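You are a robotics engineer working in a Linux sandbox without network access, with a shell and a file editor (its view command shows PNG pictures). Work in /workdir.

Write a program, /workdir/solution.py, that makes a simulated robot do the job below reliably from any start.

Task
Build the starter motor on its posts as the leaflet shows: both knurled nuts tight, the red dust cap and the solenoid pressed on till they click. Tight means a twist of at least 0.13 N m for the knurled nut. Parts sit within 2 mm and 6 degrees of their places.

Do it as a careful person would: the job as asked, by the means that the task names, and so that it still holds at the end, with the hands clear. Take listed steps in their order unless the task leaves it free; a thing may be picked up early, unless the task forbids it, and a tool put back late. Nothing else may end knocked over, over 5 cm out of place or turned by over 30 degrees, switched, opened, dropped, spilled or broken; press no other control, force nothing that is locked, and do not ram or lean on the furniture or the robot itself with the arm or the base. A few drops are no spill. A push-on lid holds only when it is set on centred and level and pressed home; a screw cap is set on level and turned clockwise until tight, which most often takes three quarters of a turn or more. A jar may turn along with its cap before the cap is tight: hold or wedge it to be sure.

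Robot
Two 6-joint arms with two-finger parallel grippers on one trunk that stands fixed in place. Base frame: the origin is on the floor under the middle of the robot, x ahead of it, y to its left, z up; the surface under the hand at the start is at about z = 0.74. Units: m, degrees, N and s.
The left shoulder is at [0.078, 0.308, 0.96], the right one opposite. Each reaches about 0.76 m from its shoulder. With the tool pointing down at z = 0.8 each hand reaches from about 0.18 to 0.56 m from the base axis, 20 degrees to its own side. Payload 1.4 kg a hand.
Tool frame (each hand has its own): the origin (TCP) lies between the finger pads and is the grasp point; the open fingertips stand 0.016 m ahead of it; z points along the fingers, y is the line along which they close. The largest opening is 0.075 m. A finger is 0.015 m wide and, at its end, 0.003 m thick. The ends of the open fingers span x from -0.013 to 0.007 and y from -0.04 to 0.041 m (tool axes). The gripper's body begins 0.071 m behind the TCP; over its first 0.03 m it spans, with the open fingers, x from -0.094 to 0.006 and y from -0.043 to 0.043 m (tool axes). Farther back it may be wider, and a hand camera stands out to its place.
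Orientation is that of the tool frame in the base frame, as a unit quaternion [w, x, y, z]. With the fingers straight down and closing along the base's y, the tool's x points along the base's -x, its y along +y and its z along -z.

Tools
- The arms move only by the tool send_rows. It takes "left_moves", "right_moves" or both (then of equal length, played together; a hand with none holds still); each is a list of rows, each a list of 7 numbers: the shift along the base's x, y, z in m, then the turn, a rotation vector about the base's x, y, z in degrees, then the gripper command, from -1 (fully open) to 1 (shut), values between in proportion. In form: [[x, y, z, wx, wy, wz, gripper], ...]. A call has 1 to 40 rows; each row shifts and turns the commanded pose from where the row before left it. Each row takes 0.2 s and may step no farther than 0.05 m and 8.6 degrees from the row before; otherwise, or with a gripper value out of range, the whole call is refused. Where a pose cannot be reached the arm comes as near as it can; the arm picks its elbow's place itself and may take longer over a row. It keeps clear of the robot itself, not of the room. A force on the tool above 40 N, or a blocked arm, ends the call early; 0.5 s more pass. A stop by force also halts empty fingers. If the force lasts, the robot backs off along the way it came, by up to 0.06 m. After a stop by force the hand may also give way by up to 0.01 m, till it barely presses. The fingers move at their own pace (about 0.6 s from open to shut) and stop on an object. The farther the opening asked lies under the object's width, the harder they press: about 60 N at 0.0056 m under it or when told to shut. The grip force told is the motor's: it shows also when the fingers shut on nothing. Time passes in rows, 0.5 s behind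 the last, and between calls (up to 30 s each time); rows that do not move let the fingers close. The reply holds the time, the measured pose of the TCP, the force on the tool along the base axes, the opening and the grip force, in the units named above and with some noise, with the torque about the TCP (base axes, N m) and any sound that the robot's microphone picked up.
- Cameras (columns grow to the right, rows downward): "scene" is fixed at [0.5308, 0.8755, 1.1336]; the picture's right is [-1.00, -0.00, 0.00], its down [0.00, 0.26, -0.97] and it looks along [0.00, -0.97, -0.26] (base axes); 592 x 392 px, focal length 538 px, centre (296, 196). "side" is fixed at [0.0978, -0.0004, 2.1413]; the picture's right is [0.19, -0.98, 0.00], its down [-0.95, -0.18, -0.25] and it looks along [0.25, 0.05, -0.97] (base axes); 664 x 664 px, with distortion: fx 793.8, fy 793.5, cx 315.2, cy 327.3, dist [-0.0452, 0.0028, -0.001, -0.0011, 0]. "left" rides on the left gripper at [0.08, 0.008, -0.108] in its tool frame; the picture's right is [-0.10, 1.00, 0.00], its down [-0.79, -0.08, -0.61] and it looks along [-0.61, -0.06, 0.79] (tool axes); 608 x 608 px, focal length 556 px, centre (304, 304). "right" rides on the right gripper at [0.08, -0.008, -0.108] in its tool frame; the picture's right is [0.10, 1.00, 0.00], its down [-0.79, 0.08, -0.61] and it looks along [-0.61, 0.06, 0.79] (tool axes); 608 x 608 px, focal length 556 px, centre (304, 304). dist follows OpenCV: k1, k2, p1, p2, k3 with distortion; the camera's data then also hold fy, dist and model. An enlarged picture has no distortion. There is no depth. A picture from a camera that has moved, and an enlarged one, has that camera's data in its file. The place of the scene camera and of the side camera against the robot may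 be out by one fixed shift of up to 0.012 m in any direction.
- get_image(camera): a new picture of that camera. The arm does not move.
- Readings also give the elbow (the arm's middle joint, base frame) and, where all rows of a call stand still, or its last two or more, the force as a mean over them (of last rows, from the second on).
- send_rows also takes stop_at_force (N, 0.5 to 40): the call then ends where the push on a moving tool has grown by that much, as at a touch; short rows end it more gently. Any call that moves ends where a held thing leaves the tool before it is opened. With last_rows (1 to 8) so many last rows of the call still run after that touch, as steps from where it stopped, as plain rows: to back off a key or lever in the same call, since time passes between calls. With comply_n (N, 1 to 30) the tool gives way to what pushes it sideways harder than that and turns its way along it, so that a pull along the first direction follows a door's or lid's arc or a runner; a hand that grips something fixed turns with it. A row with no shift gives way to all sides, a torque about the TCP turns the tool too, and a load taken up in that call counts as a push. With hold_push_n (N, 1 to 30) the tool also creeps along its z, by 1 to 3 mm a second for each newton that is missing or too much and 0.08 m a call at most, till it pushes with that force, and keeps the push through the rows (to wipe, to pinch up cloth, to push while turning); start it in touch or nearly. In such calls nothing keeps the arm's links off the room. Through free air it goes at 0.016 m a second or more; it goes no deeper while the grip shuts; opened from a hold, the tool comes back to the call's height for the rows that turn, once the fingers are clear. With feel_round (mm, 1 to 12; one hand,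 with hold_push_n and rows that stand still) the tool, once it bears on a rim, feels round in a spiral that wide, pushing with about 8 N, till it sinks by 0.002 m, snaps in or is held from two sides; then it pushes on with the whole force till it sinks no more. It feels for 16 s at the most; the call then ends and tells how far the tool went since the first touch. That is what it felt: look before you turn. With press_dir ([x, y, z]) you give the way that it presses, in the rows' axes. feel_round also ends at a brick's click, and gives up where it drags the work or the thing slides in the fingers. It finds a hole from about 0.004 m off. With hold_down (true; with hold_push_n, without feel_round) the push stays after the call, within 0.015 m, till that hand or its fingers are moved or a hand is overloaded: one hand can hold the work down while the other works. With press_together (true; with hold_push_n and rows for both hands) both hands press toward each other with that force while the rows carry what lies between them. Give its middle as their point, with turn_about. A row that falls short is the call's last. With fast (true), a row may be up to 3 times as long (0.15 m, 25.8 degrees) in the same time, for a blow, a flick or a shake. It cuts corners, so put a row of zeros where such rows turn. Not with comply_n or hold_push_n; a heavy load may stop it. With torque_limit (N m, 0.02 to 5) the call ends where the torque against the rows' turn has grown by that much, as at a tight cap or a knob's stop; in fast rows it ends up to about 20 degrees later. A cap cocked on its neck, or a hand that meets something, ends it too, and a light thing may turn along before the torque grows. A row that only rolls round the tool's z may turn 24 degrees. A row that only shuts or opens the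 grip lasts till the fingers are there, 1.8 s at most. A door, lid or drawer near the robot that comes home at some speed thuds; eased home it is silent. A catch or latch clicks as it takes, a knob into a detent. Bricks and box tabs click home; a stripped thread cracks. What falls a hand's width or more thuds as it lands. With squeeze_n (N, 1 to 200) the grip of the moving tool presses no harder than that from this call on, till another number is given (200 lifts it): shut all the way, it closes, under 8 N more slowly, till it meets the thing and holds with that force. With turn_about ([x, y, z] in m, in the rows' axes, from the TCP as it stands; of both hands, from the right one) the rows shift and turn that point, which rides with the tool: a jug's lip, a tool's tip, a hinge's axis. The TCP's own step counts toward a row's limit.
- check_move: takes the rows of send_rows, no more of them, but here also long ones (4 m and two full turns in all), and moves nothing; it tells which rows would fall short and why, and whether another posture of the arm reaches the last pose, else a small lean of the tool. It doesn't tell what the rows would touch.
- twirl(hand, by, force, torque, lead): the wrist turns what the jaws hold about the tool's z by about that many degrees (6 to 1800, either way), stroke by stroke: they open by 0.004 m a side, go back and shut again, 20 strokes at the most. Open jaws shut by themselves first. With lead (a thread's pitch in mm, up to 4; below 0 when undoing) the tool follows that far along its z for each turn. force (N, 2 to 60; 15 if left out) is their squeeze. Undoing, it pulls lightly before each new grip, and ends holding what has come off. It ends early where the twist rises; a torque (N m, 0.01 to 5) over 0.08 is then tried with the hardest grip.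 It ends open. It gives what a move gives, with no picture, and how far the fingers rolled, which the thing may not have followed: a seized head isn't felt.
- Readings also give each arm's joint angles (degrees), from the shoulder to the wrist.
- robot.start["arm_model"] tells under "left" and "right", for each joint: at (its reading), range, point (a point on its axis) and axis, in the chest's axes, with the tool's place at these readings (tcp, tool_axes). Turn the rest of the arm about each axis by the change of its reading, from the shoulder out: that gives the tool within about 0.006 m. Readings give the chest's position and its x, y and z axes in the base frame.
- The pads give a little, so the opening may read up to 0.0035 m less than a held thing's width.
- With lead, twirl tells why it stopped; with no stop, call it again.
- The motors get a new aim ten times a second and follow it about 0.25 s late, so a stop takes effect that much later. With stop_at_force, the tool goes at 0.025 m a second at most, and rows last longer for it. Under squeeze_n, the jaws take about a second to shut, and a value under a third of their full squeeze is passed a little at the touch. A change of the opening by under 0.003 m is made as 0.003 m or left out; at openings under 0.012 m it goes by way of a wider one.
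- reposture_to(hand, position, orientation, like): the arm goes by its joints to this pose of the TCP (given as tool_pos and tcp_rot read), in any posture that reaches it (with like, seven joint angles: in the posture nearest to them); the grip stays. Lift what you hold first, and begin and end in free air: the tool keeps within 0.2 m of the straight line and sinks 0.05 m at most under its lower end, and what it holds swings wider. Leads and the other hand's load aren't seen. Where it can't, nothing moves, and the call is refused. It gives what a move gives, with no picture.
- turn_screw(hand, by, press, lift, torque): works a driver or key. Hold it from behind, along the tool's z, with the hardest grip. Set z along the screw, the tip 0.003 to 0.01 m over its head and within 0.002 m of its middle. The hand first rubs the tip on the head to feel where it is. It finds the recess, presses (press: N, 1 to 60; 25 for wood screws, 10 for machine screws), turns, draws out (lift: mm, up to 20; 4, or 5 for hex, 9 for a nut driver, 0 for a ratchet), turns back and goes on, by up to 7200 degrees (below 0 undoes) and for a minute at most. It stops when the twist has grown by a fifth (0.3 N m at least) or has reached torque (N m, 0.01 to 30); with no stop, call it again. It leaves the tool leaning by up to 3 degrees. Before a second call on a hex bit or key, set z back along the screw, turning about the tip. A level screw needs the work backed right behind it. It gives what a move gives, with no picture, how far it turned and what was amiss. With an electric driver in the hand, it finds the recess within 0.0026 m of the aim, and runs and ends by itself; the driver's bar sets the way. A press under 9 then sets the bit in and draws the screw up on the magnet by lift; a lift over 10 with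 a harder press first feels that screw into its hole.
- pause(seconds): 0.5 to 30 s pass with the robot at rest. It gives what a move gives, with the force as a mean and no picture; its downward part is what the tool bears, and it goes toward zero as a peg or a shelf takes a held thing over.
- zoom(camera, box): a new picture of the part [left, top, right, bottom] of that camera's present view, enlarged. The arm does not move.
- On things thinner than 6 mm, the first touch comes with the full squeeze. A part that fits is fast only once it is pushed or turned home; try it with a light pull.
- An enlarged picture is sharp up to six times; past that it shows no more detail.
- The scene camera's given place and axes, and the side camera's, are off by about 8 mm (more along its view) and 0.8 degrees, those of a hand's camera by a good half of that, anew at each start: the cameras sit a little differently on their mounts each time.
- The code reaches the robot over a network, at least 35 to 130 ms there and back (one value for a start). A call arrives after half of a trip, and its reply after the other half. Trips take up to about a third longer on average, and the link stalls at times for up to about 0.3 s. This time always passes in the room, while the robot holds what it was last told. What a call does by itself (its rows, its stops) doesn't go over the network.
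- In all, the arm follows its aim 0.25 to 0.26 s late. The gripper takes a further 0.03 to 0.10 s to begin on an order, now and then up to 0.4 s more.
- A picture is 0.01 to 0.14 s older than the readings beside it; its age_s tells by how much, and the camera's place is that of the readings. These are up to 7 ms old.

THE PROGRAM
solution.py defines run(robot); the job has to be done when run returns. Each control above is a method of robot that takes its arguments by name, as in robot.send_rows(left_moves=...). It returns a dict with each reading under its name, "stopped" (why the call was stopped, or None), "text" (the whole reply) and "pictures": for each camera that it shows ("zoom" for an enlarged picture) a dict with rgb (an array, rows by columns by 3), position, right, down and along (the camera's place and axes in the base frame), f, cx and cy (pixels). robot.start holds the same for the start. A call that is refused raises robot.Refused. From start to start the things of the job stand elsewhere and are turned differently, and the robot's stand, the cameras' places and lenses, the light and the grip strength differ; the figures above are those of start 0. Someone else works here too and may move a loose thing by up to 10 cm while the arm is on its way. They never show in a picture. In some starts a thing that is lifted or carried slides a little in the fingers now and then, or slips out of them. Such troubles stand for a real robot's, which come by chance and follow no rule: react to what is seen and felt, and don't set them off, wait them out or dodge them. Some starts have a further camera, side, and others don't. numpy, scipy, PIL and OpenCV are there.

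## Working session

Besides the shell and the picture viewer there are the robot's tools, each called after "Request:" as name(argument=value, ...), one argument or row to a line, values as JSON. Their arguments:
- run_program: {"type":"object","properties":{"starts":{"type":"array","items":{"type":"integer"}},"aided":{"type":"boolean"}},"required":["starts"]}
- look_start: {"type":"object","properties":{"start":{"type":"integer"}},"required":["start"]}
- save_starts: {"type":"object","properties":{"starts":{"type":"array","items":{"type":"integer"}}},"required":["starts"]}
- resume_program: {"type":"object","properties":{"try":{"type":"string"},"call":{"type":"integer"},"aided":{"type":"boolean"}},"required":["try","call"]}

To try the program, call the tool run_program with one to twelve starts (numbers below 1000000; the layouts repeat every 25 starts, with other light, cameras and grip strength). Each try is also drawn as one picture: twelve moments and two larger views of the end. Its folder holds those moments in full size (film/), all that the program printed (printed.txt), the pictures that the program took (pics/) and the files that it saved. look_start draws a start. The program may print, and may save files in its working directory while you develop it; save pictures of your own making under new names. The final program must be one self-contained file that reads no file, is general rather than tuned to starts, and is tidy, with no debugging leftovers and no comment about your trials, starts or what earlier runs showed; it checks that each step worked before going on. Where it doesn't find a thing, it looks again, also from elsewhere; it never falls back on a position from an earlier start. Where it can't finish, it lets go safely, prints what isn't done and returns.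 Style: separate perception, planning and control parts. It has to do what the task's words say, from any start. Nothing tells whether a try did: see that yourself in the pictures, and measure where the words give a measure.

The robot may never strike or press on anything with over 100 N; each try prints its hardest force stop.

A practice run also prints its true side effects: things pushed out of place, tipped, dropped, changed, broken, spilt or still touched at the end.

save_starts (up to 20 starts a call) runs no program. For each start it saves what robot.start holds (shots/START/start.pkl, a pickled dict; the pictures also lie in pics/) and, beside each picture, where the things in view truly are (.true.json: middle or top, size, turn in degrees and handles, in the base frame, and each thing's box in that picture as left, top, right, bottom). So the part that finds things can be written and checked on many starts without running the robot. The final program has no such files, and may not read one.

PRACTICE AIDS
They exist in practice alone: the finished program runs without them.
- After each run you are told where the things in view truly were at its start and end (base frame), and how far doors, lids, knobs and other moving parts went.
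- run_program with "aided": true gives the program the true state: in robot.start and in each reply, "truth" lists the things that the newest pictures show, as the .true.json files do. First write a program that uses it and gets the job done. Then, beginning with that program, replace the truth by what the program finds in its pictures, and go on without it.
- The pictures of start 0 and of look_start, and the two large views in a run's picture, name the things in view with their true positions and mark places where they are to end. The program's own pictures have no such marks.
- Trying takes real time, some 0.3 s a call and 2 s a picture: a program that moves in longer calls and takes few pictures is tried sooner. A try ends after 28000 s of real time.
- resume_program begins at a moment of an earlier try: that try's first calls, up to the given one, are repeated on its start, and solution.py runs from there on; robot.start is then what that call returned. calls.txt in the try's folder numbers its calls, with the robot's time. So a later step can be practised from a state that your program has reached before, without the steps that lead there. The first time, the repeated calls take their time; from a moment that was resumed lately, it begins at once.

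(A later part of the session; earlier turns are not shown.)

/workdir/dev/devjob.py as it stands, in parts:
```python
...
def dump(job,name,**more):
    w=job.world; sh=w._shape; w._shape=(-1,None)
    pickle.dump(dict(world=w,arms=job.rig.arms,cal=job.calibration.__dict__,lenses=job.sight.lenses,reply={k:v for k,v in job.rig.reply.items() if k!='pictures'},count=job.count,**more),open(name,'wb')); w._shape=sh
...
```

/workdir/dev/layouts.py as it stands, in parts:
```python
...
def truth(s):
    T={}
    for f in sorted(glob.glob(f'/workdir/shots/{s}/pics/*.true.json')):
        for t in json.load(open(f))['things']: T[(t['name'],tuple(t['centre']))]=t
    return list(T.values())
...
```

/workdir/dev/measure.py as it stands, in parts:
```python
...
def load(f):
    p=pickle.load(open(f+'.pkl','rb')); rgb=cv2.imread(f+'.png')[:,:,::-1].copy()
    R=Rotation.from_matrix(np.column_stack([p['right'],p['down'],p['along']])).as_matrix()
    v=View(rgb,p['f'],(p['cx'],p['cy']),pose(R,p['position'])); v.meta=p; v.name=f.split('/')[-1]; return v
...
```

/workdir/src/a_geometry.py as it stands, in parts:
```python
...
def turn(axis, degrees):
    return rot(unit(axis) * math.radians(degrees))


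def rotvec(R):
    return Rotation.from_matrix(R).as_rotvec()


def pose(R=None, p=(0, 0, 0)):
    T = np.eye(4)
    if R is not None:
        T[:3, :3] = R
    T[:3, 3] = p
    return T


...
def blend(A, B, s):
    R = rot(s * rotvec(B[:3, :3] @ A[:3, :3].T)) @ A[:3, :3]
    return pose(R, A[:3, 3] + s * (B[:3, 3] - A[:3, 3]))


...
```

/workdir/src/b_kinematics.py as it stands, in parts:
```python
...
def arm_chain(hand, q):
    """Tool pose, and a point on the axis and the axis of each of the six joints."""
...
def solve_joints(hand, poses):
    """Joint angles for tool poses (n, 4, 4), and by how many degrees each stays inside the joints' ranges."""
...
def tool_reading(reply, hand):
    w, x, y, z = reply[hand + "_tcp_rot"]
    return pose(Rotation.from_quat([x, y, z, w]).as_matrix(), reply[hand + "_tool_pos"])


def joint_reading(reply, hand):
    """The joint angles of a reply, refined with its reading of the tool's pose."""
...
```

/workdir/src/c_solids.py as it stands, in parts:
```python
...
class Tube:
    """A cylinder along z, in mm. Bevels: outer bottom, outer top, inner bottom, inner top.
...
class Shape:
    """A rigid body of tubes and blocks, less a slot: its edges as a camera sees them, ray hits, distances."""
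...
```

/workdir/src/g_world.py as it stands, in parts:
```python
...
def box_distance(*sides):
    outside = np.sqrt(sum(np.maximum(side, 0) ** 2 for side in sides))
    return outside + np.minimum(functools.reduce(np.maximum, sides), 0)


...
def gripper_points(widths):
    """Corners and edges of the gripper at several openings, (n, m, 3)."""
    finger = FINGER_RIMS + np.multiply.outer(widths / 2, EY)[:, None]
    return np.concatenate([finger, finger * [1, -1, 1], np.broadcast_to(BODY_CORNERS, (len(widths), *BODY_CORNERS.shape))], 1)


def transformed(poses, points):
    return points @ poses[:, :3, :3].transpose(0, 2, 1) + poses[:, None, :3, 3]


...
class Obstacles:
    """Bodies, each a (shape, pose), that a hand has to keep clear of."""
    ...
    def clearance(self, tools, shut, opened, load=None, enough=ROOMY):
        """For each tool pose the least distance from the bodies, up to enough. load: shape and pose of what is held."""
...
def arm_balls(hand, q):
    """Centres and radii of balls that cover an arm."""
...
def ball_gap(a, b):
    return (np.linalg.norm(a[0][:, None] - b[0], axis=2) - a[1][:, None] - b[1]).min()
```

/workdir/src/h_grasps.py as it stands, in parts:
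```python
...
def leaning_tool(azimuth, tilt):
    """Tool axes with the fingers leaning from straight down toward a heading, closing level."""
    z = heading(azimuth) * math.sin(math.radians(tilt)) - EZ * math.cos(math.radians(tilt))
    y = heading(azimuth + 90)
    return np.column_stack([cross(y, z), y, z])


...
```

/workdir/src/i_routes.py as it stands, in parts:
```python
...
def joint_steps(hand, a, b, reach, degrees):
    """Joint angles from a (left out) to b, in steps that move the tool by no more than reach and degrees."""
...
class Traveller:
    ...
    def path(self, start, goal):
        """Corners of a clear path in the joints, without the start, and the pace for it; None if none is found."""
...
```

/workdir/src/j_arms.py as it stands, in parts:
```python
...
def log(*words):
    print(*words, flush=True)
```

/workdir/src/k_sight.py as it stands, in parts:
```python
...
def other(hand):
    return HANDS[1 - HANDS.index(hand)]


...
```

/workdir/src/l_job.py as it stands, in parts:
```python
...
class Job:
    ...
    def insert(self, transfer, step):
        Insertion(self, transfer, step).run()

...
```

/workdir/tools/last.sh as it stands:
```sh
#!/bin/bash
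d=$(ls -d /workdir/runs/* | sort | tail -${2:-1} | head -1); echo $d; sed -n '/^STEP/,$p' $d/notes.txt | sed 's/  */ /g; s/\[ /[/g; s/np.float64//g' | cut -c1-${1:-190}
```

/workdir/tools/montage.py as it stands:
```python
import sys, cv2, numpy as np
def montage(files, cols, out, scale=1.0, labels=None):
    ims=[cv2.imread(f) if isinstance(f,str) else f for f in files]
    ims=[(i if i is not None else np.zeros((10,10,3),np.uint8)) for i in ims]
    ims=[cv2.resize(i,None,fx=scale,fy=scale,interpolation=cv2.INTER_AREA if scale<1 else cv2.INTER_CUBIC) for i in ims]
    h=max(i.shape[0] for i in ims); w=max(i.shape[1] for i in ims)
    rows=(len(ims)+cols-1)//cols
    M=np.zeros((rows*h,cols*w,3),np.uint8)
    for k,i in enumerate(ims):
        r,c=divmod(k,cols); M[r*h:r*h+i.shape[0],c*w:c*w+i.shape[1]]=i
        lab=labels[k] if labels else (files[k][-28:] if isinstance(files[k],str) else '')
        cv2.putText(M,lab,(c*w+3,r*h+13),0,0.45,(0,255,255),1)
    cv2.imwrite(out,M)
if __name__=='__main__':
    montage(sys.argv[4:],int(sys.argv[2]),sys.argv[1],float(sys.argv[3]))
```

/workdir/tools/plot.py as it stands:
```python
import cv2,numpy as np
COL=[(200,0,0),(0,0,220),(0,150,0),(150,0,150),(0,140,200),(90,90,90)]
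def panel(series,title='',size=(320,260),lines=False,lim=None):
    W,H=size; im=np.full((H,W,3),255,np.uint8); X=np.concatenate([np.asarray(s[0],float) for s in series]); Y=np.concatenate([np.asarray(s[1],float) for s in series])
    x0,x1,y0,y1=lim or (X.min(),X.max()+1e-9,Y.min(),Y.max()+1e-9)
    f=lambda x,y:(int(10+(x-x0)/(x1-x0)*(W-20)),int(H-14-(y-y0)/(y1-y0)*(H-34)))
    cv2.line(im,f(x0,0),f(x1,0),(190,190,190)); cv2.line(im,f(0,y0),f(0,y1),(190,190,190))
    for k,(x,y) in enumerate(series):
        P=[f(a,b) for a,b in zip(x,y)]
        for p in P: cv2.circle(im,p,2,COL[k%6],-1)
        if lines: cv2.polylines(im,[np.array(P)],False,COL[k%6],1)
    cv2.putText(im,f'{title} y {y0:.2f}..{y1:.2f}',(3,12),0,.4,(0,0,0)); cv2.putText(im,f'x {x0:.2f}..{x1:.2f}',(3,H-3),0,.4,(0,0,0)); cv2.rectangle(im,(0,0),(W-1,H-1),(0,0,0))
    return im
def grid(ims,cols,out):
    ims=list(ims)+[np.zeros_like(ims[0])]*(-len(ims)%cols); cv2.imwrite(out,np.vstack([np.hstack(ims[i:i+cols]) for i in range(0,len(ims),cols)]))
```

```bash
cd /workdir && cat > scratch/lg.py <<'EOF'
import sys,os; sys.path.insert(0,'/workdir/dev'); os.chdir('/workdir/scratch')
from devjob import *
L=pickle.load(open('/workdir/runs/%s/log.pkl'%sys.argv[1],'rb')); a,b=int(sys.argv[2]),int(sys.argv[3])
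for e in L:
    if a<=e['n']<=b and e['call']=='send_rows':
        r=e['reply']
        for h in HANDS:
            if h+'_moves' in e['kw']:
                q=joint_reading(r,h); print(e['n'],'%.1f'%r['t'],h[0],len(e['kw'][h+'_moves']),'q',q.round(1),'aim-q',e['aims'][h][0]-q,'way',e['aims'][h][1].astype(int),r['stopped'] or '', ' | '.join(l for l in r['text'].split('\n') if not l.startswith(('left_','right_','t:','chest')))[:300] if len(sys.argv)>4 else '')
EOF
python3 scratch/lg.py 023_start12 262 290 t
```

```text
262 369.8 l 2 q [ 21.5  22.  121.3   0.7  51.4 -39.1] aim-q [ 0.14 -0.93 -0.05 -0.03  0.3  -0.1 ] way [ 1 -1  1  1  1 -1]  left joints allow a turn about the tool's z of: [80.0, -160.0]
265 371.6 l 1 q [ 21.4  22.  121.    0.8  51.7 -39.3] aim-q [ 0.21 -0.93  0.32 -0.11 -0.01  0.11] way [ 1 -1  1  1  1 -1]  left joints allow a turn about the tool's z of: [80.0, -160.0]
266 372.9 l 4 q [ 21.1  17.8 116.7   9.5  51.6 -39.6] aim-q [ 0.1  -1.62  0.24  0.44  0.12  0.42] way [-1 -1 -1  1  1 -1]  left joints allow a turn about the tool's z of: [80.0, -160.0]
269 379.8 r 13 q [-25.9   1.2  88.3  80.6  86.6 -15.2] aim-q [-0.46  0.75 -1.24  0.75 -0.28 -0.69] way [-1  1 -1  1 -1 -1]  right joints allow a turn about the tool's z of: [140.0, -100.0]
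270 384.4 l 18 q [ 66.6  47.3  82.5  49.3  89.2 -88.8] aim-q [ 0.04  0.61 -0.15  0.44  0.58 -0.34] way [ 1  1  1 -1  1 -1]  left joints allow a turn about the tool's z of: [20.0, -210.0]
272 385.9 l 4 q [ 67.9  49.3  84.3  46.   91.4 -87.6] aim-q [ 0.28  0.65  0.23 -0.29  0.64  0.31] way [ 1  1  1 -1  1  1]  left joints allow a turn about the tool's z of: [30.0, -210.0]
273 386.7 l 2 q [ 67.9  49.3  84.3  46.   91.4 -87.6] aim-q [ 0.28  1.21  0.23 -0.68 -0.49  0.31] way [ 1  1  1 -1 -1  1]  left hand out of reach, approached as far as the arm can: row 1 (row 1: the arm would meet the robot's body; short by 0.006 m and 1.0 degrees) | left joints allow a turn about the tool's z of: [30.0, -210.0]
274 387.6 l 2 q [ 67.9  49.5  84.4  45.7  91.4 -87.6] aim-q [ 0.26  1.39  0.14 -0.69 -0.64  0.31] way [ 1  1  1 -1 -1  1]  left joints allow a turn about the tool's z of: [30.0, -210.0]
275 388.6 l 2 q [ 68.   49.5  84.4  45.7  91.4 -87.6] aim-q [ 0.24  1.56  0.16 -0.93 -0.78  0.3 ] way [ 1  1  1 -1 -1  1]  left joints allow a turn about the tool's z of: [30.0, -210.0]
276 389.6 l 2 q [ 67.9  49.5  84.4  45.7  91.4 -87.6] aim-q [ 0.25  1.77  0.15 -1.15 -0.9   0.3 ] way [ 1  1  1 -1 -1  1]  left joints allow a turn about the tool's z of: [30.0, -210.0]
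277 390.5 l 2 q [ 68.   49.5  84.4  45.7  91.4 -87.6] aim-q [ 0.24  1.96  0.15 -1.36 -1.01  0.3 ] way [ 1  1  1 -1 -1  1]  left joints allow a turn about the tool's z of: [30.0, -210.0]
278 392.3 l 1 q [ 67.9  49.5  84.8  45.3  91.3 -87.6] aim-q [ 0.28  1.99 -0.22 -0.94 -0.96  0.32] way [ 1  1  1 -1 -1  1]  left joints allow a turn about the tool's z of: [30.0, -210.0]
279 393.3 l 2 q [ 67.9  47.7  84.2  48.1  91.4 -87.6] aim-q [ 0.33 -0.1  -0.04 -0.95 -1.07  0.34] way [ 1 -1 -1  1 -1  1]  left joints allow a turn about the tool's z of: [30.0, -210.0]
280 394.2 l 2 q [ 67.9  45.   82.1  52.6  91.8 -87.6] aim-q [ 0.28 -0.35  0.38 -0.8  -0.86  0.32] way [ 1 -1 -1  1 -1  1]  left joints allow a turn about the tool's z of: [30.0, -210.0]
281 397.1 l 11 q [ 41.4  54.2  46.4  79.4  90.4 -46.2] aim-q [ 0.04 -1.35  5.02 -3.85 -1.52  0.09] way [-1  1 -1  1 -1  1]  left joints allow a turn about the tool's z of: [70.0, -170.0]
282 398.6 l 5 q [ 39.7  50.4  57.6  72.1  90.  -47.9] aim-q [-0.15 -2.68  5.53 -4.66 -1.55 -0.45] way [-1 -1  1 -1 -1 -1]  left joints allow a turn about the tool's z of: [70.0, -170.0]
283 404.4 r 20 q [ 60.8  -4.9 138.1   4.3 113.6 100.2] aim-q [-0.24 -0.23  0.46  0.05 -0.17 -0.15] way [ 1  1  1 -1  1  1]  right joints allow a turn about the tool's z of: [10.0, -230.0]
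284 405.7 l 4 q [ 39.6  49.9  59.1  70.5  89.6 -48.4] aim-q [-0.05 -2.45  5.01 -4.2  -1.47 -0.02] way [-1 -1  1 -1 -1 -1]  left joints allow a turn about the tool's z of: [70.0, -170.0]
287 407.4 l 3 q [ 39.5  49.5  61.5  69.   88.9 -48.3] aim-q [ 0.04 -2.    4.25 -3.97 -1.46  0.15] way [-1 -1  1 -1 -1  1]  left joints allow a turn about the tool's z of: [70.0, -170.0]
288 408.6 l 3 q [ 39.6  49.5  61.7  68.5  88.9 -48.3] aim-q [ 0.02 -2.02  4.77 -4.27 -1.78  0.26] way [-1 -1  1 -1 -1  1]  left joints allow a turn about the tool's z of: [70.0, -170.0]
289 409.5 l 2 q [ 39.4  50.1  62.8  67.7  88.2 -48.5] aim-q [ 0.18  0.04  3.66 -3.46 -1.32  0.45] way [-1  1  1 -1 -1  1]  left joints allow a turn about the tool's z of: [70.0, -170.0]
290 410.8 l 3 q [ 39.5  50.   62.6  67.7  88.2 -48.1] aim-q [ 0.12 -2.27  3.86 -3.63 -1.3   0.52] way [-1 -1  1 -1 -1  1]  left joints allow a turn about the tool's z of: [70.0, -170.0]
```

```bash
cd /workdir
cat > solution.py <<'EOF'
import sys
sys.path.insert(0,'/workdir/dev')
from devjob import *
def run(robot):
    rng=np.random.default_rng(0); out=[]; t0=time.time()
    for hand in HANDS:
        T0=tool_reading(robot.start,hand); n=0
        while n<450:
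            R=leaning_tool(rng.uniform(0,360),rng.uniform(0,60)); R=R@turn(EZ,rng.uniform(0,360))
            p=np.array([rng.uniform(.13,.33),rng.uniform(-.12,.5) if hand=='left' else rng.uniform(-.5,.1),rng.choice([.76,.76,.8,.85,.92])])
            T=pose(R,p); q,m=solve_joints(hand,T)
            if m[0]<5: continue
            js,tools=joint_steps(hand,joint_reading(robot.start,hand),q[0],.12,30); tools=[T0]+tools
            rows=[[*(b[:3,3]-a[:3,3]).tolist(),*np.degrees(rotvec(b[:3,:3]@a[:3,:3].T)).tolist(),-1] for a,b in zip(tools,tools[1:])]
            r=robot.check_move(**{hand+'_moves':rows}); out.append((hand,np.array(tools[1:]),r['text'])); n+=1
    pickle.dump(out,open('checks.pkl','wb')); print(time.time()-t0,list(r.keys()))
    for k in (0,5,9): print(out[k][2][:500])
    T=tool_reading(robot.start,'left')
    for d in ((0,0,0),(0.002,0,0),(.05,0,-.05)):
        q=Rotation.from_matrix(T[:3,:3]).as_quat(); r=robot.reposture_to(hand='left',position=(T[:3,3]+d).tolist(),orientation=[q[3],*q[:3]])
        print(r['t'],np.array(r['left_tool_pos'])-T[:3,3],r['stopped'],r['text'][:100])
        r=robot.send_rows(left_moves=[[0,0,0,0,0,0,-1]]*3); print(r['t'],np.array(r['left_tool_pos'])-T[:3,3])
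EOF
```

```text
(no output)
```

Request:
run_program(
  starts=[12],
)

```text
start 12: the program ran to its end; ended at 58 s after 906 calls; force stops 0; side effects: none; picture: runs/024_start12/film.png
truly, at the start (base frame, m): pinion drive middle [0.624, 0.023, 0.761], turned -26.0 degrees; shift fork middle [0.6, 0.102, 0.76], turned 170.0 degrees; ring gear middle [0.332, 0.312, 0.762], turned 48.0 degrees; planet carrier middle [0.458, -0.085, 0.785], turned -14.0 degrees; planet gear middle [0.65, -0.07, 0.744], turned -172.0 degrees; planet gear middle [0.577, 0.041, 0.756], turned 63.0 degrees; planet gear middle [0.276, -0.086, 0.744], turned 23.0 degrees; gear cover plate middle [0.637, 0.171, 0.746], turned -16.0 degrees; starter armature middle [0.29, 0.138, 0.791], turned 11.0 degrees; field frame middle [0.552, 0.268, 0.792], turned -90.0 degrees; brush plate middle [0.395, 0.151, 0.759], turned -155.0 degrees; end bracket middle [0.438, 0.314, 0.764], turned -174.0 degrees; solenoid plunger middle [0.304, -0.274, 0.762], turned -178.0 degrees; return spring middle [0.563, -0.14, 0.763], turned -96.0 degrees; knurled nut middle [0.508, -0.102, 0.758], turned -40.0 degrees; knurled nut middle [0.276, -0.179, 0.746], turned 28.0 degrees
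truly, at the end (base frame, m): pinion drive middle [0.624, 0.023, 0.761], turned -26.0 degrees; shift fork middle [0.6, 0.102, 0.76], turned 170.0 degrees; ring gear middle [0.332, 0.312, 0.762], turned 48.0 degrees; planet carrier middle [0.458, -0.085, 0.785], turned -14.0 degrees; planet gear middle [0.65, -0.07, 0.744], turned -172.0 degrees; planet gear middle [0.577, 0.041, 0.756], turned 63.0 degrees; planet gear middle [0.276, -0.086, 0.744], turned 23.0 degrees; gear cover plate middle [0.637, 0.171, 0.746], turned -16.0 degrees; starter armature middle [0.29, 0.138, 0.791], turned 11.0 degrees; field frame middle [0.552, 0.268, 0.792], turned -90.0 degrees; brush plate middle [0.395, 0.151, 0.759], turned -155.0 degrees; end bracket middle [0.438, 0.314, 0.764], turned -174.0 degrees; solenoid plunger middle [0.304, -0.274, 0.762], turned -178.0 degrees; return spring middle [0.563, -0.14, 0.763], turned -96.0 degrees; knurled nut middle [0.508, -0.102, 0.758], turned -40.0 degrees; knurled nut middle [0.276, -0.179, 0.746], turned 28.0 degrees
97.31729340553284 ['stopped', 'text', 'right hand would fall short', 'pictures']
left hand would fall short: row 3, 4 (row 3: the arm would meet the robot's body; short by 0.019 m and 4.0 degrees; no clear posture reaches the last pose from here; it does with the tool turned by [-18.0, 6.0, -23.0] degrees about the base axes)
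left hand would fall short: row 5 (row 5: the arm would meet the robot's body; short by 0.057 m and 26.0 degrees; no clear posture reaches the last pose from here)
left hand would fall short: row 3 (row 3: the arm would meet the robot's body; short by 0.066 m and 7.0 degrees; no clear posture reaches the last pose from here)
53.2 [ 0. -0.  0.] None t: 53.2
left_tool_pos: [0.3052, 0.1323, 1.0131]
left_tcp_rot: [0.001, 0.001, 1.0, -0.005]
left_wrist
54.4 [ 0. -0.  0.]
55.1 [0. 0. 0.] None t: 55.1
left_tool_pos: [0.3055, 0.1328, 1.0131]
left_tcp_rot: [0.0, 0.0, 1.0, -0.005]
left_wrist_for
56.3 [0. 0. 0.]
57.2 [ 0.05  0.   -0.05] None t: 57.2
left_tool_pos: [0.3517, 0.1331, 0.9629]
left_tcp_rot: [-0.003, 0.0, 1.0, -0.004]
left_wrist_
58.3 [ 0.05  0.   -0.05]
```

```bash
cd /workdir && cat > scratch/k1.py <<'EOF'
import sys,os,re; sys.path.insert(0,'/workdir/dev'); os.chdir('/workdir/scratch')
from devjob import *
from collections import Counter
C=pickle.load(open('/workdir/runs/024_start12/checks.pkl','rb'))
print(Counter(re.sub(r'[-\d.]+','N',t)[:110] for _,_,t in C).most_common(8))
D=[]
for h,tools,t in C:
    m=re.search(r'\(row (\d+): ([^;]*); short by ([\d.]+) m',t)
    if m: 
        k=int(m.group(1))-1
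        if 'body' in m.group(2): D.append((h,tools[k],1,float(m.group(3))))
        D+=[(h,T,0,0) for T in tools[max(k-1,0):k]]
    else: D.append((h,tools[-1],0,0))
pickle.dump(D,open('keep.pkl','wb'))
Y=np.array([d[2] for d in D]); print(len(D),Y.sum())
P=transformed(np.array([d[1] for d in D]),gripper_points(np.full(len(D),.075)))
for name,f in (('minx',P[...,0].min(1)),):
    for lo in np.arange(0,.3,.02): s=(f>=lo)&(f<lo+.02); print('%.2f'%lo,s.sum(),Y[s].sum())
from plot import *
im=np.full((1000,1400,3),255,np.uint8)
for (h,T,y,s),p in zip(D,P):
    k=p[:,0].argmin(); x,yy,z=p[k]; col=(0,0,255) if y else (0,160,0)
    cv2.circle(im,(int(700+yy*1300),int(500-x*1600)),3,col,-1 if h=='left' else 1); cv2.circle(im,(int(700+yy*1300),int(1000-(z-.72)*1200)),3,col,-1 if h=='left' else 1)
cv2.imwrite('m.png',im)
EOF
python3 scratch/k1.py
```

```text
[('every row is in reach', 483), ("left hand would fall short: row N (row N: the arm would meet the robot's body; short by N m and N degrees; no ", 131), ("right hand would fall short: row N (row N: the arm would meet the robot's body; short by N m and N degrees; no", 120), ("left hand would fall short: row N, N (row N: the arm would meet the robot's body; short by N m and N degrees; ", 27), ("right hand would fall short: row N, N (row N: the arm would meet the robot's body; short by N m and N degrees;", 25), ('left hand would fall short: row N, N, N (row N: the arm would meet the other arm; short by N m and N degrees; ', 18), ('left hand would fall short: row N, N (row N: the arm would meet the other arm; short by N m and N degrees; no ', 17), ('right hand would fall short: row N, N, N (row N: the arm would meet the other arm; short by N m and N degrees;', 17)]
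1219 319
0.00 12 8
0.02 26 20
0.04 35 28
0.06 62 41
0.08 80 40
0.10 123 69
0.12 143 50
0.14 165 55
0.16 166 3
0.18 158 0
0.20 114 0
0.22 60 0
0.24 40 0
0.26 22 0
0.28 5 0
```

View /workdir/scratch/m.png

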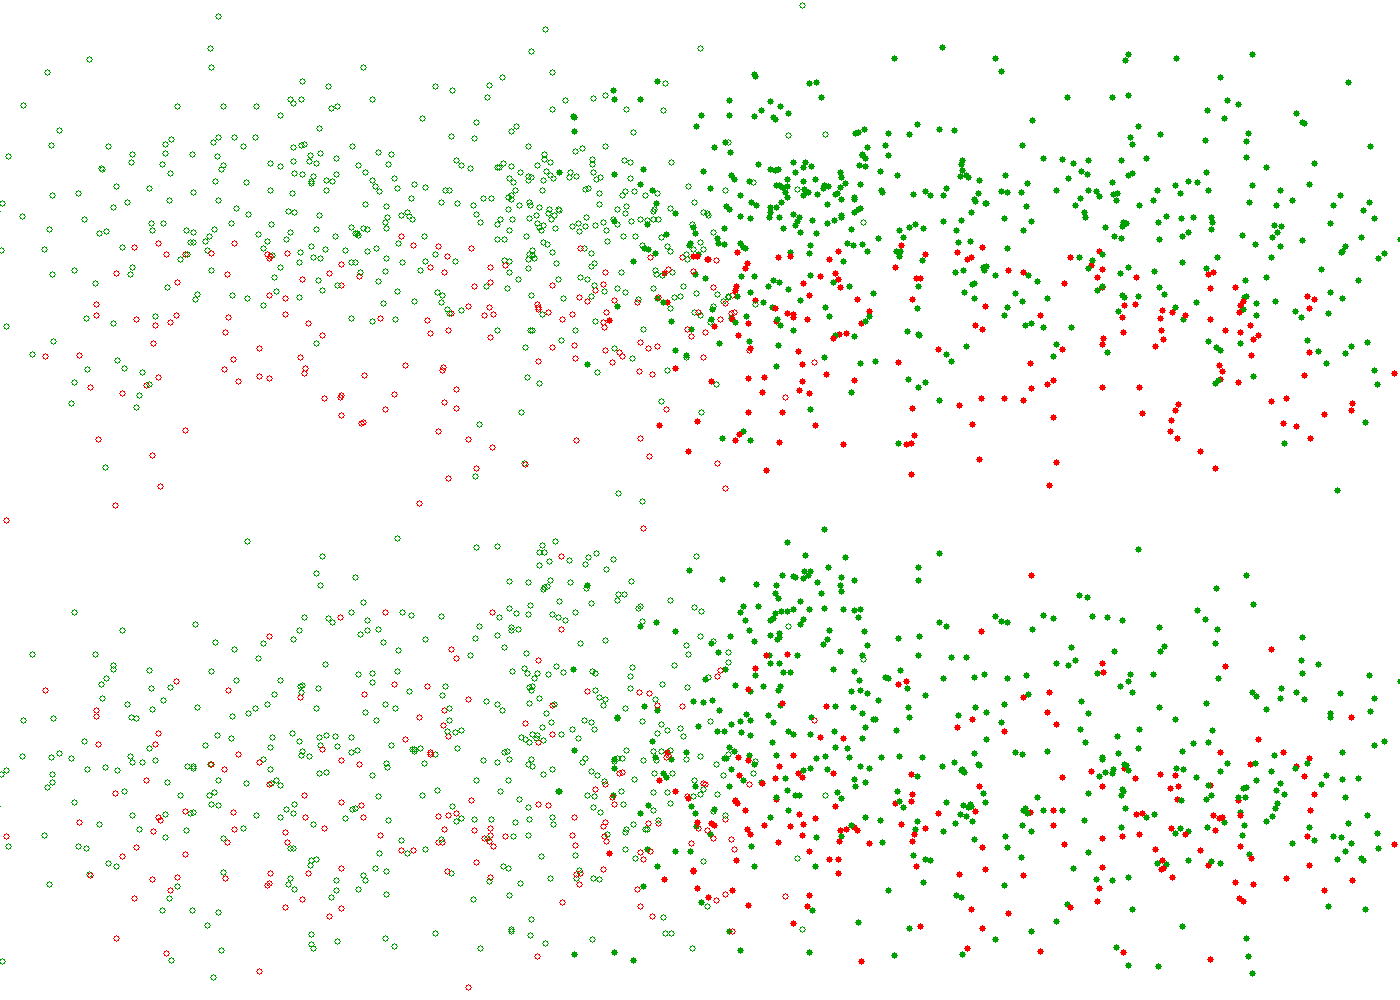

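```bash
cd /workdir && cat > scratch/k2.py <<'EOF'
import sys,os,re; sys.path.insert(0,'/workdir/dev'); os.chdir('/workdir/scratch')
from devjob import *
D=pickle.load(open('keep.pkl','rb')); D.append(('left',arm_chain('left',[68.2,50.5,84.5,45.3,90.9,-87.3])[0],1,0))
Y=np.array([d[2] for d in D])>0; T=np.array([d[1] for d in D])
for X,Z in itertools.product((130,145,160),(838,850,870)):
    M=Shape([box(20,X,-620,620,700,Z,'black')]+[Tube(65,838,1010,'black',at=(60,k*300)) for k in(-1,1)])
    c=Obstacles([(M,np.eye(4))]).clearance(T,.075,.075,enough=.1)*1e3
    o=np.sort(c[Y])[::-1]; print(X,Z,o[:8],'last',c[-1],'passes under top:',(c[~Y]<o[0]).sum(),(c[~Y]<o[3]).sum(),'of',(~Y).sum())
    if (X,Z)==(130,838):
        for k in np.flatnonzero(Y)[np.argsort(-c[Y])[:6]]: print('   ',D[k][0],T[k][:3,3],solve_joints(D[k][0],T[k])[0][0],D[k][3])
C=pickle.load(open('/workdir/runs/024_start12/checks.pkl','rb')); st=pickle.load(open('/workdir/shots/12/start.pkl','rb'))
g=[[],[]]
for h,tools,t in C:
    m=re.search(r'\(row (\d+): ([^;]*); short by ([\d.]+) m',t); ob=arm_balls(other(h),joint_reading(st,other(h)))
    if m and 'other' in m.group(2): g[1].append(ball_gap(arm_balls(h,solve_joints(h,tools[int(m.group(1))-1])[0][0]),ob))
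    elif not m: g[0].append(ball_gap(arm_balls(h,solve_joints(h,tools[-1])[0][0]),ob))
print(np.sort(g[1])[::-1][:10]*1e3,np.sort(g[0])[:20]*1e3)
EOF
python3 scratch/k2.py
```

```text
130 838 [48.8  42.15 37.79 37.7  37.57 36.47 35.92 35.61] last 17.33471303108376 passes under top: 249 152 of 900
    right [ 0.14 -0.05  0.92] [104.13 -10.09 144.04  32.94 128.71 -83.07] 0.018
    left [0.25 0.23 0.79] [ 33.22   4.39 147.59  27.94  89.92 -74.38] 0.004
    right [ 0.26 -0.36  0.76] [-40.03  20.67 146.21  19.1   75.55  74.85] 0.005
    right [ 0.16 -0.11  0.76] [ 18.64  51.84 132.53  29.3   40.4   48.84] 0.022
    left [0.16 0.2  0.8 ] [ 34.28  38.98 121.18  60.71  88.13  25.15] 0.033
    left [0.19 0.18 0.76] [ 25.98  31.49 132.43  42.37  86.34  70.73] 0.007
130 850 [44.22 41.98 40.68 39.71 39.42 38.43 38.42 37.7 ] last 25.439184448019226 passes under top: 223 197 of 900
130 870 [59.99 55.41 51.45 51.37 51.17 50.45 47.26 47.02] last 28.235457897210352 passes under top: 400 334 of 900
145 838 [48.86 32.76 27.64 25.11 24.71 23.14 23.06 22.85] last 9.309743664635835 passes under top: 335 113 of 900
145 850 [38.73 38.08 36.05 31.73 27.52 27.26 27.19 26.41] last 10.731199593856964 passes under top: 257 206 of 900
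145 870 [55.37 43.08 42.87 41.33 40.89 40.67 39.99 37.84] last 15.910686083048356 passes under top: 469 336 of 900
160 838 [48.87 27.48 21.37 19.45 13.65 13.43 13.41 13.41] last -3.203699110864036 passes under top: 415 128 of 900
160 850 [38.07 36.13 33.35 20.4  19.33 17.4  16.98 16.61] last -3.730888808038078 passes under top: 341 180 of 900
160 870 [53.33 37.22 33.42 32.38 31.75 31.7  30.33 22.7 ] last 10.451570603438386 passes under top: 546 338 of 900
[45.92 43.27 41.05 34.55 33.58 32.18 31.65 30.78 29.47 29.42] [-21.83 -10.33   1.02   5.    10.14  10.37  11.77  14.88  15.63  18.58  23.75  26.02  27.2   28.02  28.89  28.91  30.22  30.52  37.28  37.66]
```

```bash
cd /workdir && cat > scratch/k2.py <<'EOF'
import sys,os,re; sys.path.insert(0,'/workdir/dev'); os.chdir('/workdir/scratch')
from devjob import *
from scipy.optimize import differential_evolution
D=pickle.load(open('keep.pkl','rb')); D.append(('left',arm_chain('left',[68.2,50.5,84.5,45.3,90.9,-87.3])[0],1,0))
Y=np.array([d[2] for d in D])>0; T=np.array([d[1] for d in D])
B=[arm_balls(d[0],solve_joints(d[0],d[1])[0][0]) for d in D]; P=np.array([b[0] for b in B])[:,5:]; R=B[0][1][5:]
def dist(p):
    X,Z,Yw=p[:3]; return (box_distance(P[...,0]-X,P[...,2]-Z,np.abs(P[...,1])-Yw)-R-np.array(p[3:])).min(1)
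def loss(p):
    d=dist(p)*1e3; return (3*np.clip(d[Y]+2,0,15)).sum()+np.clip(2-d[~Y],0,15).sum()+30*np.abs(p[3:]).sum()*10
r=differential_evolution(loss,[(.1,.19),(.78,.9),(.3,.7)]+[(-.04,.04)]*len(R),maxiter=300,popsize=8,seed=0,tol=1e-4); print(r.fun,r.x*1e3); d=dist(r.x)*1e3; print(np.sort(d[Y])[::-1][:10],np.sort(d[~Y])[:30])
for X,Z in itertools.product((.14,.15,.16),(.838,.85,.865)):
    d=dist(np.r_[X,Z,.7,np.zeros(len(R))])*1e3; o=np.sort(d[Y])[::-1]; print(X,Z,o[:6],'last %.1f'%d[-1],(d[~Y]<o[2]).sum())
C=pickle.load(open('/workdir/runs/024_start12/checks.pkl','rb')); st=pickle.load(open('/workdir/shots/12/start.pkl','rb'))
g=[]
for h,tools,t in C:
    m=re.search(r'\(row (\d+): ([^;]*); short by ([\d.]+) m',t); ob=arm_balls(other(h),joint_reading(st,other(h)))
    if m and 'other' in m.group(2):
        k=int(m.group(1))-1; a=arm_balls(h,solve_joints(h,tools[k])[0][0]); G=np.linalg.norm(a[0][:,None]-ob[0],axis=2)-a[1][:,None]-ob[1]
        way=min(ball_gap(arm_balls(h,solve_joints(h,blend(tools[k-1] if k else tool_reading(st,h),tools[k],s))[0][0]),ob) for s in np.linspace(0,1,6))
        g.append((round(G.min()*1e3),round(way*1e3),tuple(map(int,np.unravel_index(G.argmin(),G.shape))),m.group(3)))
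print(sorted(g)[::-1][:14])
EOF
python3 scratch/k2.py
```

```text
1064.1863008486782 [157.32 872.66 433.28   0.    -0.02   0.    -3.62  -7.52  17.14  10.22   0.6    4.48   0.   -12.11  -0.    -2.37  -0.55]
[53.03 17.44 14.33 10.82  7.15  6.63  5.19  4.91  3.61  2.9 ] [-47.44 -35.9  -33.38 -32.62 -28.39 -28.03 -27.69 -27.26 -21.07 -20.98 -20.67 -20.34 -19.99 -18.82 -17.08 -16.14 -13.84 -13.53 -13.33 -12.21 -11.89 -11.81 -11.8  -11.42 -11.16  -9.2   -8.24  -6.49
  -6.43  -6.2 ]
0.14 0.838 [85.07 51.82 51.7  50.94 47.3  47.25] last 11.3 322
0.14 0.85 [78.44 43.48 42.39 42.24 35.3  35.25] last 11.3 280
0.14 0.865 [71.42 35.81 31.68 31.49 31.28 26.22] last 11.3 238
0.15 0.838 [77.12 47.3  47.24 46.36 46.26 43.71] last 1.3 360
0.15 0.85 [70.01 36.25 36.13 35.54 35.3  35.24] last 1.3 302
0.15 0.865 [62.41 26.97 24.53 24.37 21.28 20.3 ] last 1.3 246
0.16 0.838 [69.5  44.82 42.67 41.76 41.69 37.78] last -8.7 398
0.16 0.85 [61.85 34.44 31.98 30.99 30.91 28.14] last -8.7 341
0.16 0.865 [53.6  20.3  19.44 18.49 18.23 18.1 ] last -8.7 271
[(46, 30, (7, 17), '0.044'), (43, 42, (11, 18), '0.079'), (41, 41, (8, 13), '0.005'), (35, 35, (11, 17), '0.026'), (34, 34, (7, 12), '0.012'), (32, 32, (8, 16), '0.017'), (32, 32, (8, 16), '0.006'), (31, 17, (7, 18), '0.038'), (29, 29, (11, 16), '0.006'), (29, 29, (8, 16), '0.025'), (29, 29, (8, 13), '0.044'), (28, 28, (8, 13), '0.006'), (28, 28, (7, 15), '0.055'), (28, 28, (7, 13), '0.049')]
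```

```bash
cd /workdir && cat > scratch/k3.py <<'EOF'
import sys,os,re; sys.path.insert(0,'/workdir/dev'); os.chdir('/workdir/scratch')
from layouts import *
D=pickle.load(open('keep.pkl','rb'))
low=sorted([(round(d[1][0,3],3),d[2],round(d[1][1,3],2),d[1][:3,2].round(1).tolist(),d[1][:3,0].round(1).tolist()) for d in D if abs(d[1][2,3]-.76)<.001 and d[2]==0])
for l in low[:14]: print(l)
A=sorted((t['centre'],s,t['name']) for s in range(25) for t in truth(s))
print(A[:30])
EOF
python3 scratch/k3.py | sed 's/np.float64//g'
```

```text
((0.147), 0, (0.49), [0.4, -0.2, -0.9], [-0.9, -0.0, -0.4])
((0.174), 0, (-0.47), [-0.5, -0.6, -0.6], [-0.8, 0.1, 0.6])
((0.175), 0, (-0.02), [-0.6, 0.2, -0.8], [-0.7, 0.3, 0.6])
((0.186), 0, (-0.4), [0.1, 0.4, -0.9], [-1.0, -0.0, -0.2])
((0.194), 0, (-0.11), [-0.3, -0.4, -0.9], [-0.9, -0.3, 0.4])
((0.2), 0, (-0.3), [-0.7, 0.2, -0.7], [-0.1, -1.0, -0.1])
((0.201), 0, (-0.13), [-0.8, 0.1, -0.6], [-0.5, 0.4, 0.8])
((0.204), 0, (-0.49), [-0.1, 0.5, -0.9], [-1.0, -0.1, 0.0])
((0.204), 0, (0.5), [0.6, -0.3, -0.8], [-0.8, -0.3, -0.5])
((0.206), 0, (0.44), [0.0, -0.0, -1.0], [-0.9, -0.4, -0.0])
((0.207), 0, (-0.42), [-0.2, 0.1, -1.0], [-0.9, 0.4, 0.2])
((0.207), 0, (-0.01), [-0.1, -0.0, -1.0], [-0.9, 0.3, 0.1])
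((0.207), 0, (0.27), [-0.4, -0.5, -0.8], [-0.7, -0.3, 0.6])
((0.208), 0, (0.21), [-0.0, -0.2, -1.0], [-1.0, -0.0, 0.1])
[([0.181, -0.062, 0.751], 23, 'return spring'), ([0.205, 0.281, 0.762], 23, 'ring gear'), ([0.209, -0.015, 0.773], 23, 'pinion drive'), ([0.217, -0.048, 0.762], 21, 'solenoid plunger'), ([0.219, -0.166, 0.746], 7, 'knurled nut'), ([0.222, 0.159, 0.774], 23, 'solenoid plunger'), ([0.223, 0.013, 0.744], 21, 'planet gear'), ([0.224, -0.087, 0.746], 7, 'knurled nut'), ([0.225, 0.207, 0.746], 17, 'knurled nut'), ([0.228, -0.086, 0.744], 18, 'planet gear'), ([0.231, -0.209, 0.762], 16, 'solenoid plunger'), ([0.232, -0.072, 0.751], 17, 'return spring'), ([0.232, 0.052, 0.746], 21, 'knurled nut'), ([0.233, 0.106, 0.744], 7, 'planet gear'), ([0.234, -0.123, 0.773], 16, 'planet carrier'), ([0.236, -0.043, 0.762], 20, 'solenoid plunger'), ([0.24, -0.111, 0.773], 20, 'planet carrier'), ([0.247, 0.135, 0.76], 17, 'ring gear'), ([0.247, 0.212, 0.756], 20, 'gear cover plate'), ([0.256, 0.13, 0.758], 16, 'gear cover plate'), ([0.257, 0.284, 0.757], 7, 'ring gear'), ([0.259, -0.168, 0.744], 9, 'planet gear'), ([0.259, -0.098, 0.744], 5, 'planet gear'), ([0.261, 0.004, 0.773], 20, 'pinion drive'), ([0.262, -0.112, 0.762], 21, 'ring gear'), ([0.262, 0.082, 0.762], 20, 'ring gear'), ([0.262, 0.194, 0.748], 4, 'shift fork'), ([0.263, -0.078, 0.762], 8, 'solenoid plunger'), ([0.263, 0.045, 0.803], 16, 'starter armature'), ([0.263, 0.121, 0.746], 22, 'knurled nut')]
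```

```bash
cd /workdir && cat > scratch/k2.py <<'EOF'
import sys,os,re; sys.path.insert(0,'/workdir/dev'); os.chdir('/workdir/scratch')
from devjob import *
from scipy.optimize import differential_evolution
D=pickle.load(open('keep.pkl','rb')); D.append(('left',arm_chain('left',[68.2,50.5,84.5,45.3,90.9,-87.3])[0],1,0))
Y=np.array([d[2] for d in D])>0; T=np.array([d[1] for d in D])
def dist(p):
    X,Z,Yw=p[:3]; b=np.array(p[3:]).reshape(-1,4); c=np.vstack([b[:,:3],b[:,:3]*[1,-1,1]]); r=np.r_[b[:,3],b[:,3]]
    P=transformed(T,c*MM)/MM; return (box_distance(P[...,0]-X,P[...,2]-Z,np.abs(P[...,1])-Yw)-r).min(1)
def loss(p):
    d=dist(p); return (4*np.clip(d[Y]+1,0,12)).sum()+np.clip(1-d[~Y],0,12).sum()
bd=[(120,175),(820,900),(380,500),(-95,-50),(10,45),(-100,-60),(10,70),(-30,10),(10,45),(-100,-60),(10,70),(-30,10),(10,45),(-40,16),(0,60),(60,100),(0,10),(-135,-105),(10,70),(-60,-30),(0,1),(-240,-140),(20,80)]
r=differential_evolution(loss,bd,maxiter=500,popsize=8,seed=0,tol=1e-4); print(r.fun,r.x[:3],r.x[3:].reshape(-1,4)); d=dist(r.x); print(np.sort(d[Y])[::-1][:10],np.sort(d[~Y])[:30],d[-1])
EOF
timeout 500 python3 scratch/k2.py
```

```text
769.6102190538177 [138.93 869.42 417.47] [[ -61.95   43.    -73.08   55.28]
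 [  -7.41   36.63  -61.7    51.14]
 [   2.8    27.06   16.     36.2 ]
 [  98.91   10.   -134.71   23.38]
 [ -45.61    0.3  -218.4    48.56]]
[61.91 19.49 19.35 17.32 13.63  7.99  3.27  2.93  2.59  0.39] [-43.31 -35.61 -30.69 -25.48 -22.98 -21.74 -20.   -18.32 -17.49 -16.2  -15.89 -15.59 -15.16 -14.99 -14.26 -13.93 -12.   -12.   -11.59 -10.66  -9.05  -8.29  -8.23  -7.75  -7.57  -7.15  -7.06  -6.36
  -6.32  -6.25] -4.1709936792319695
```

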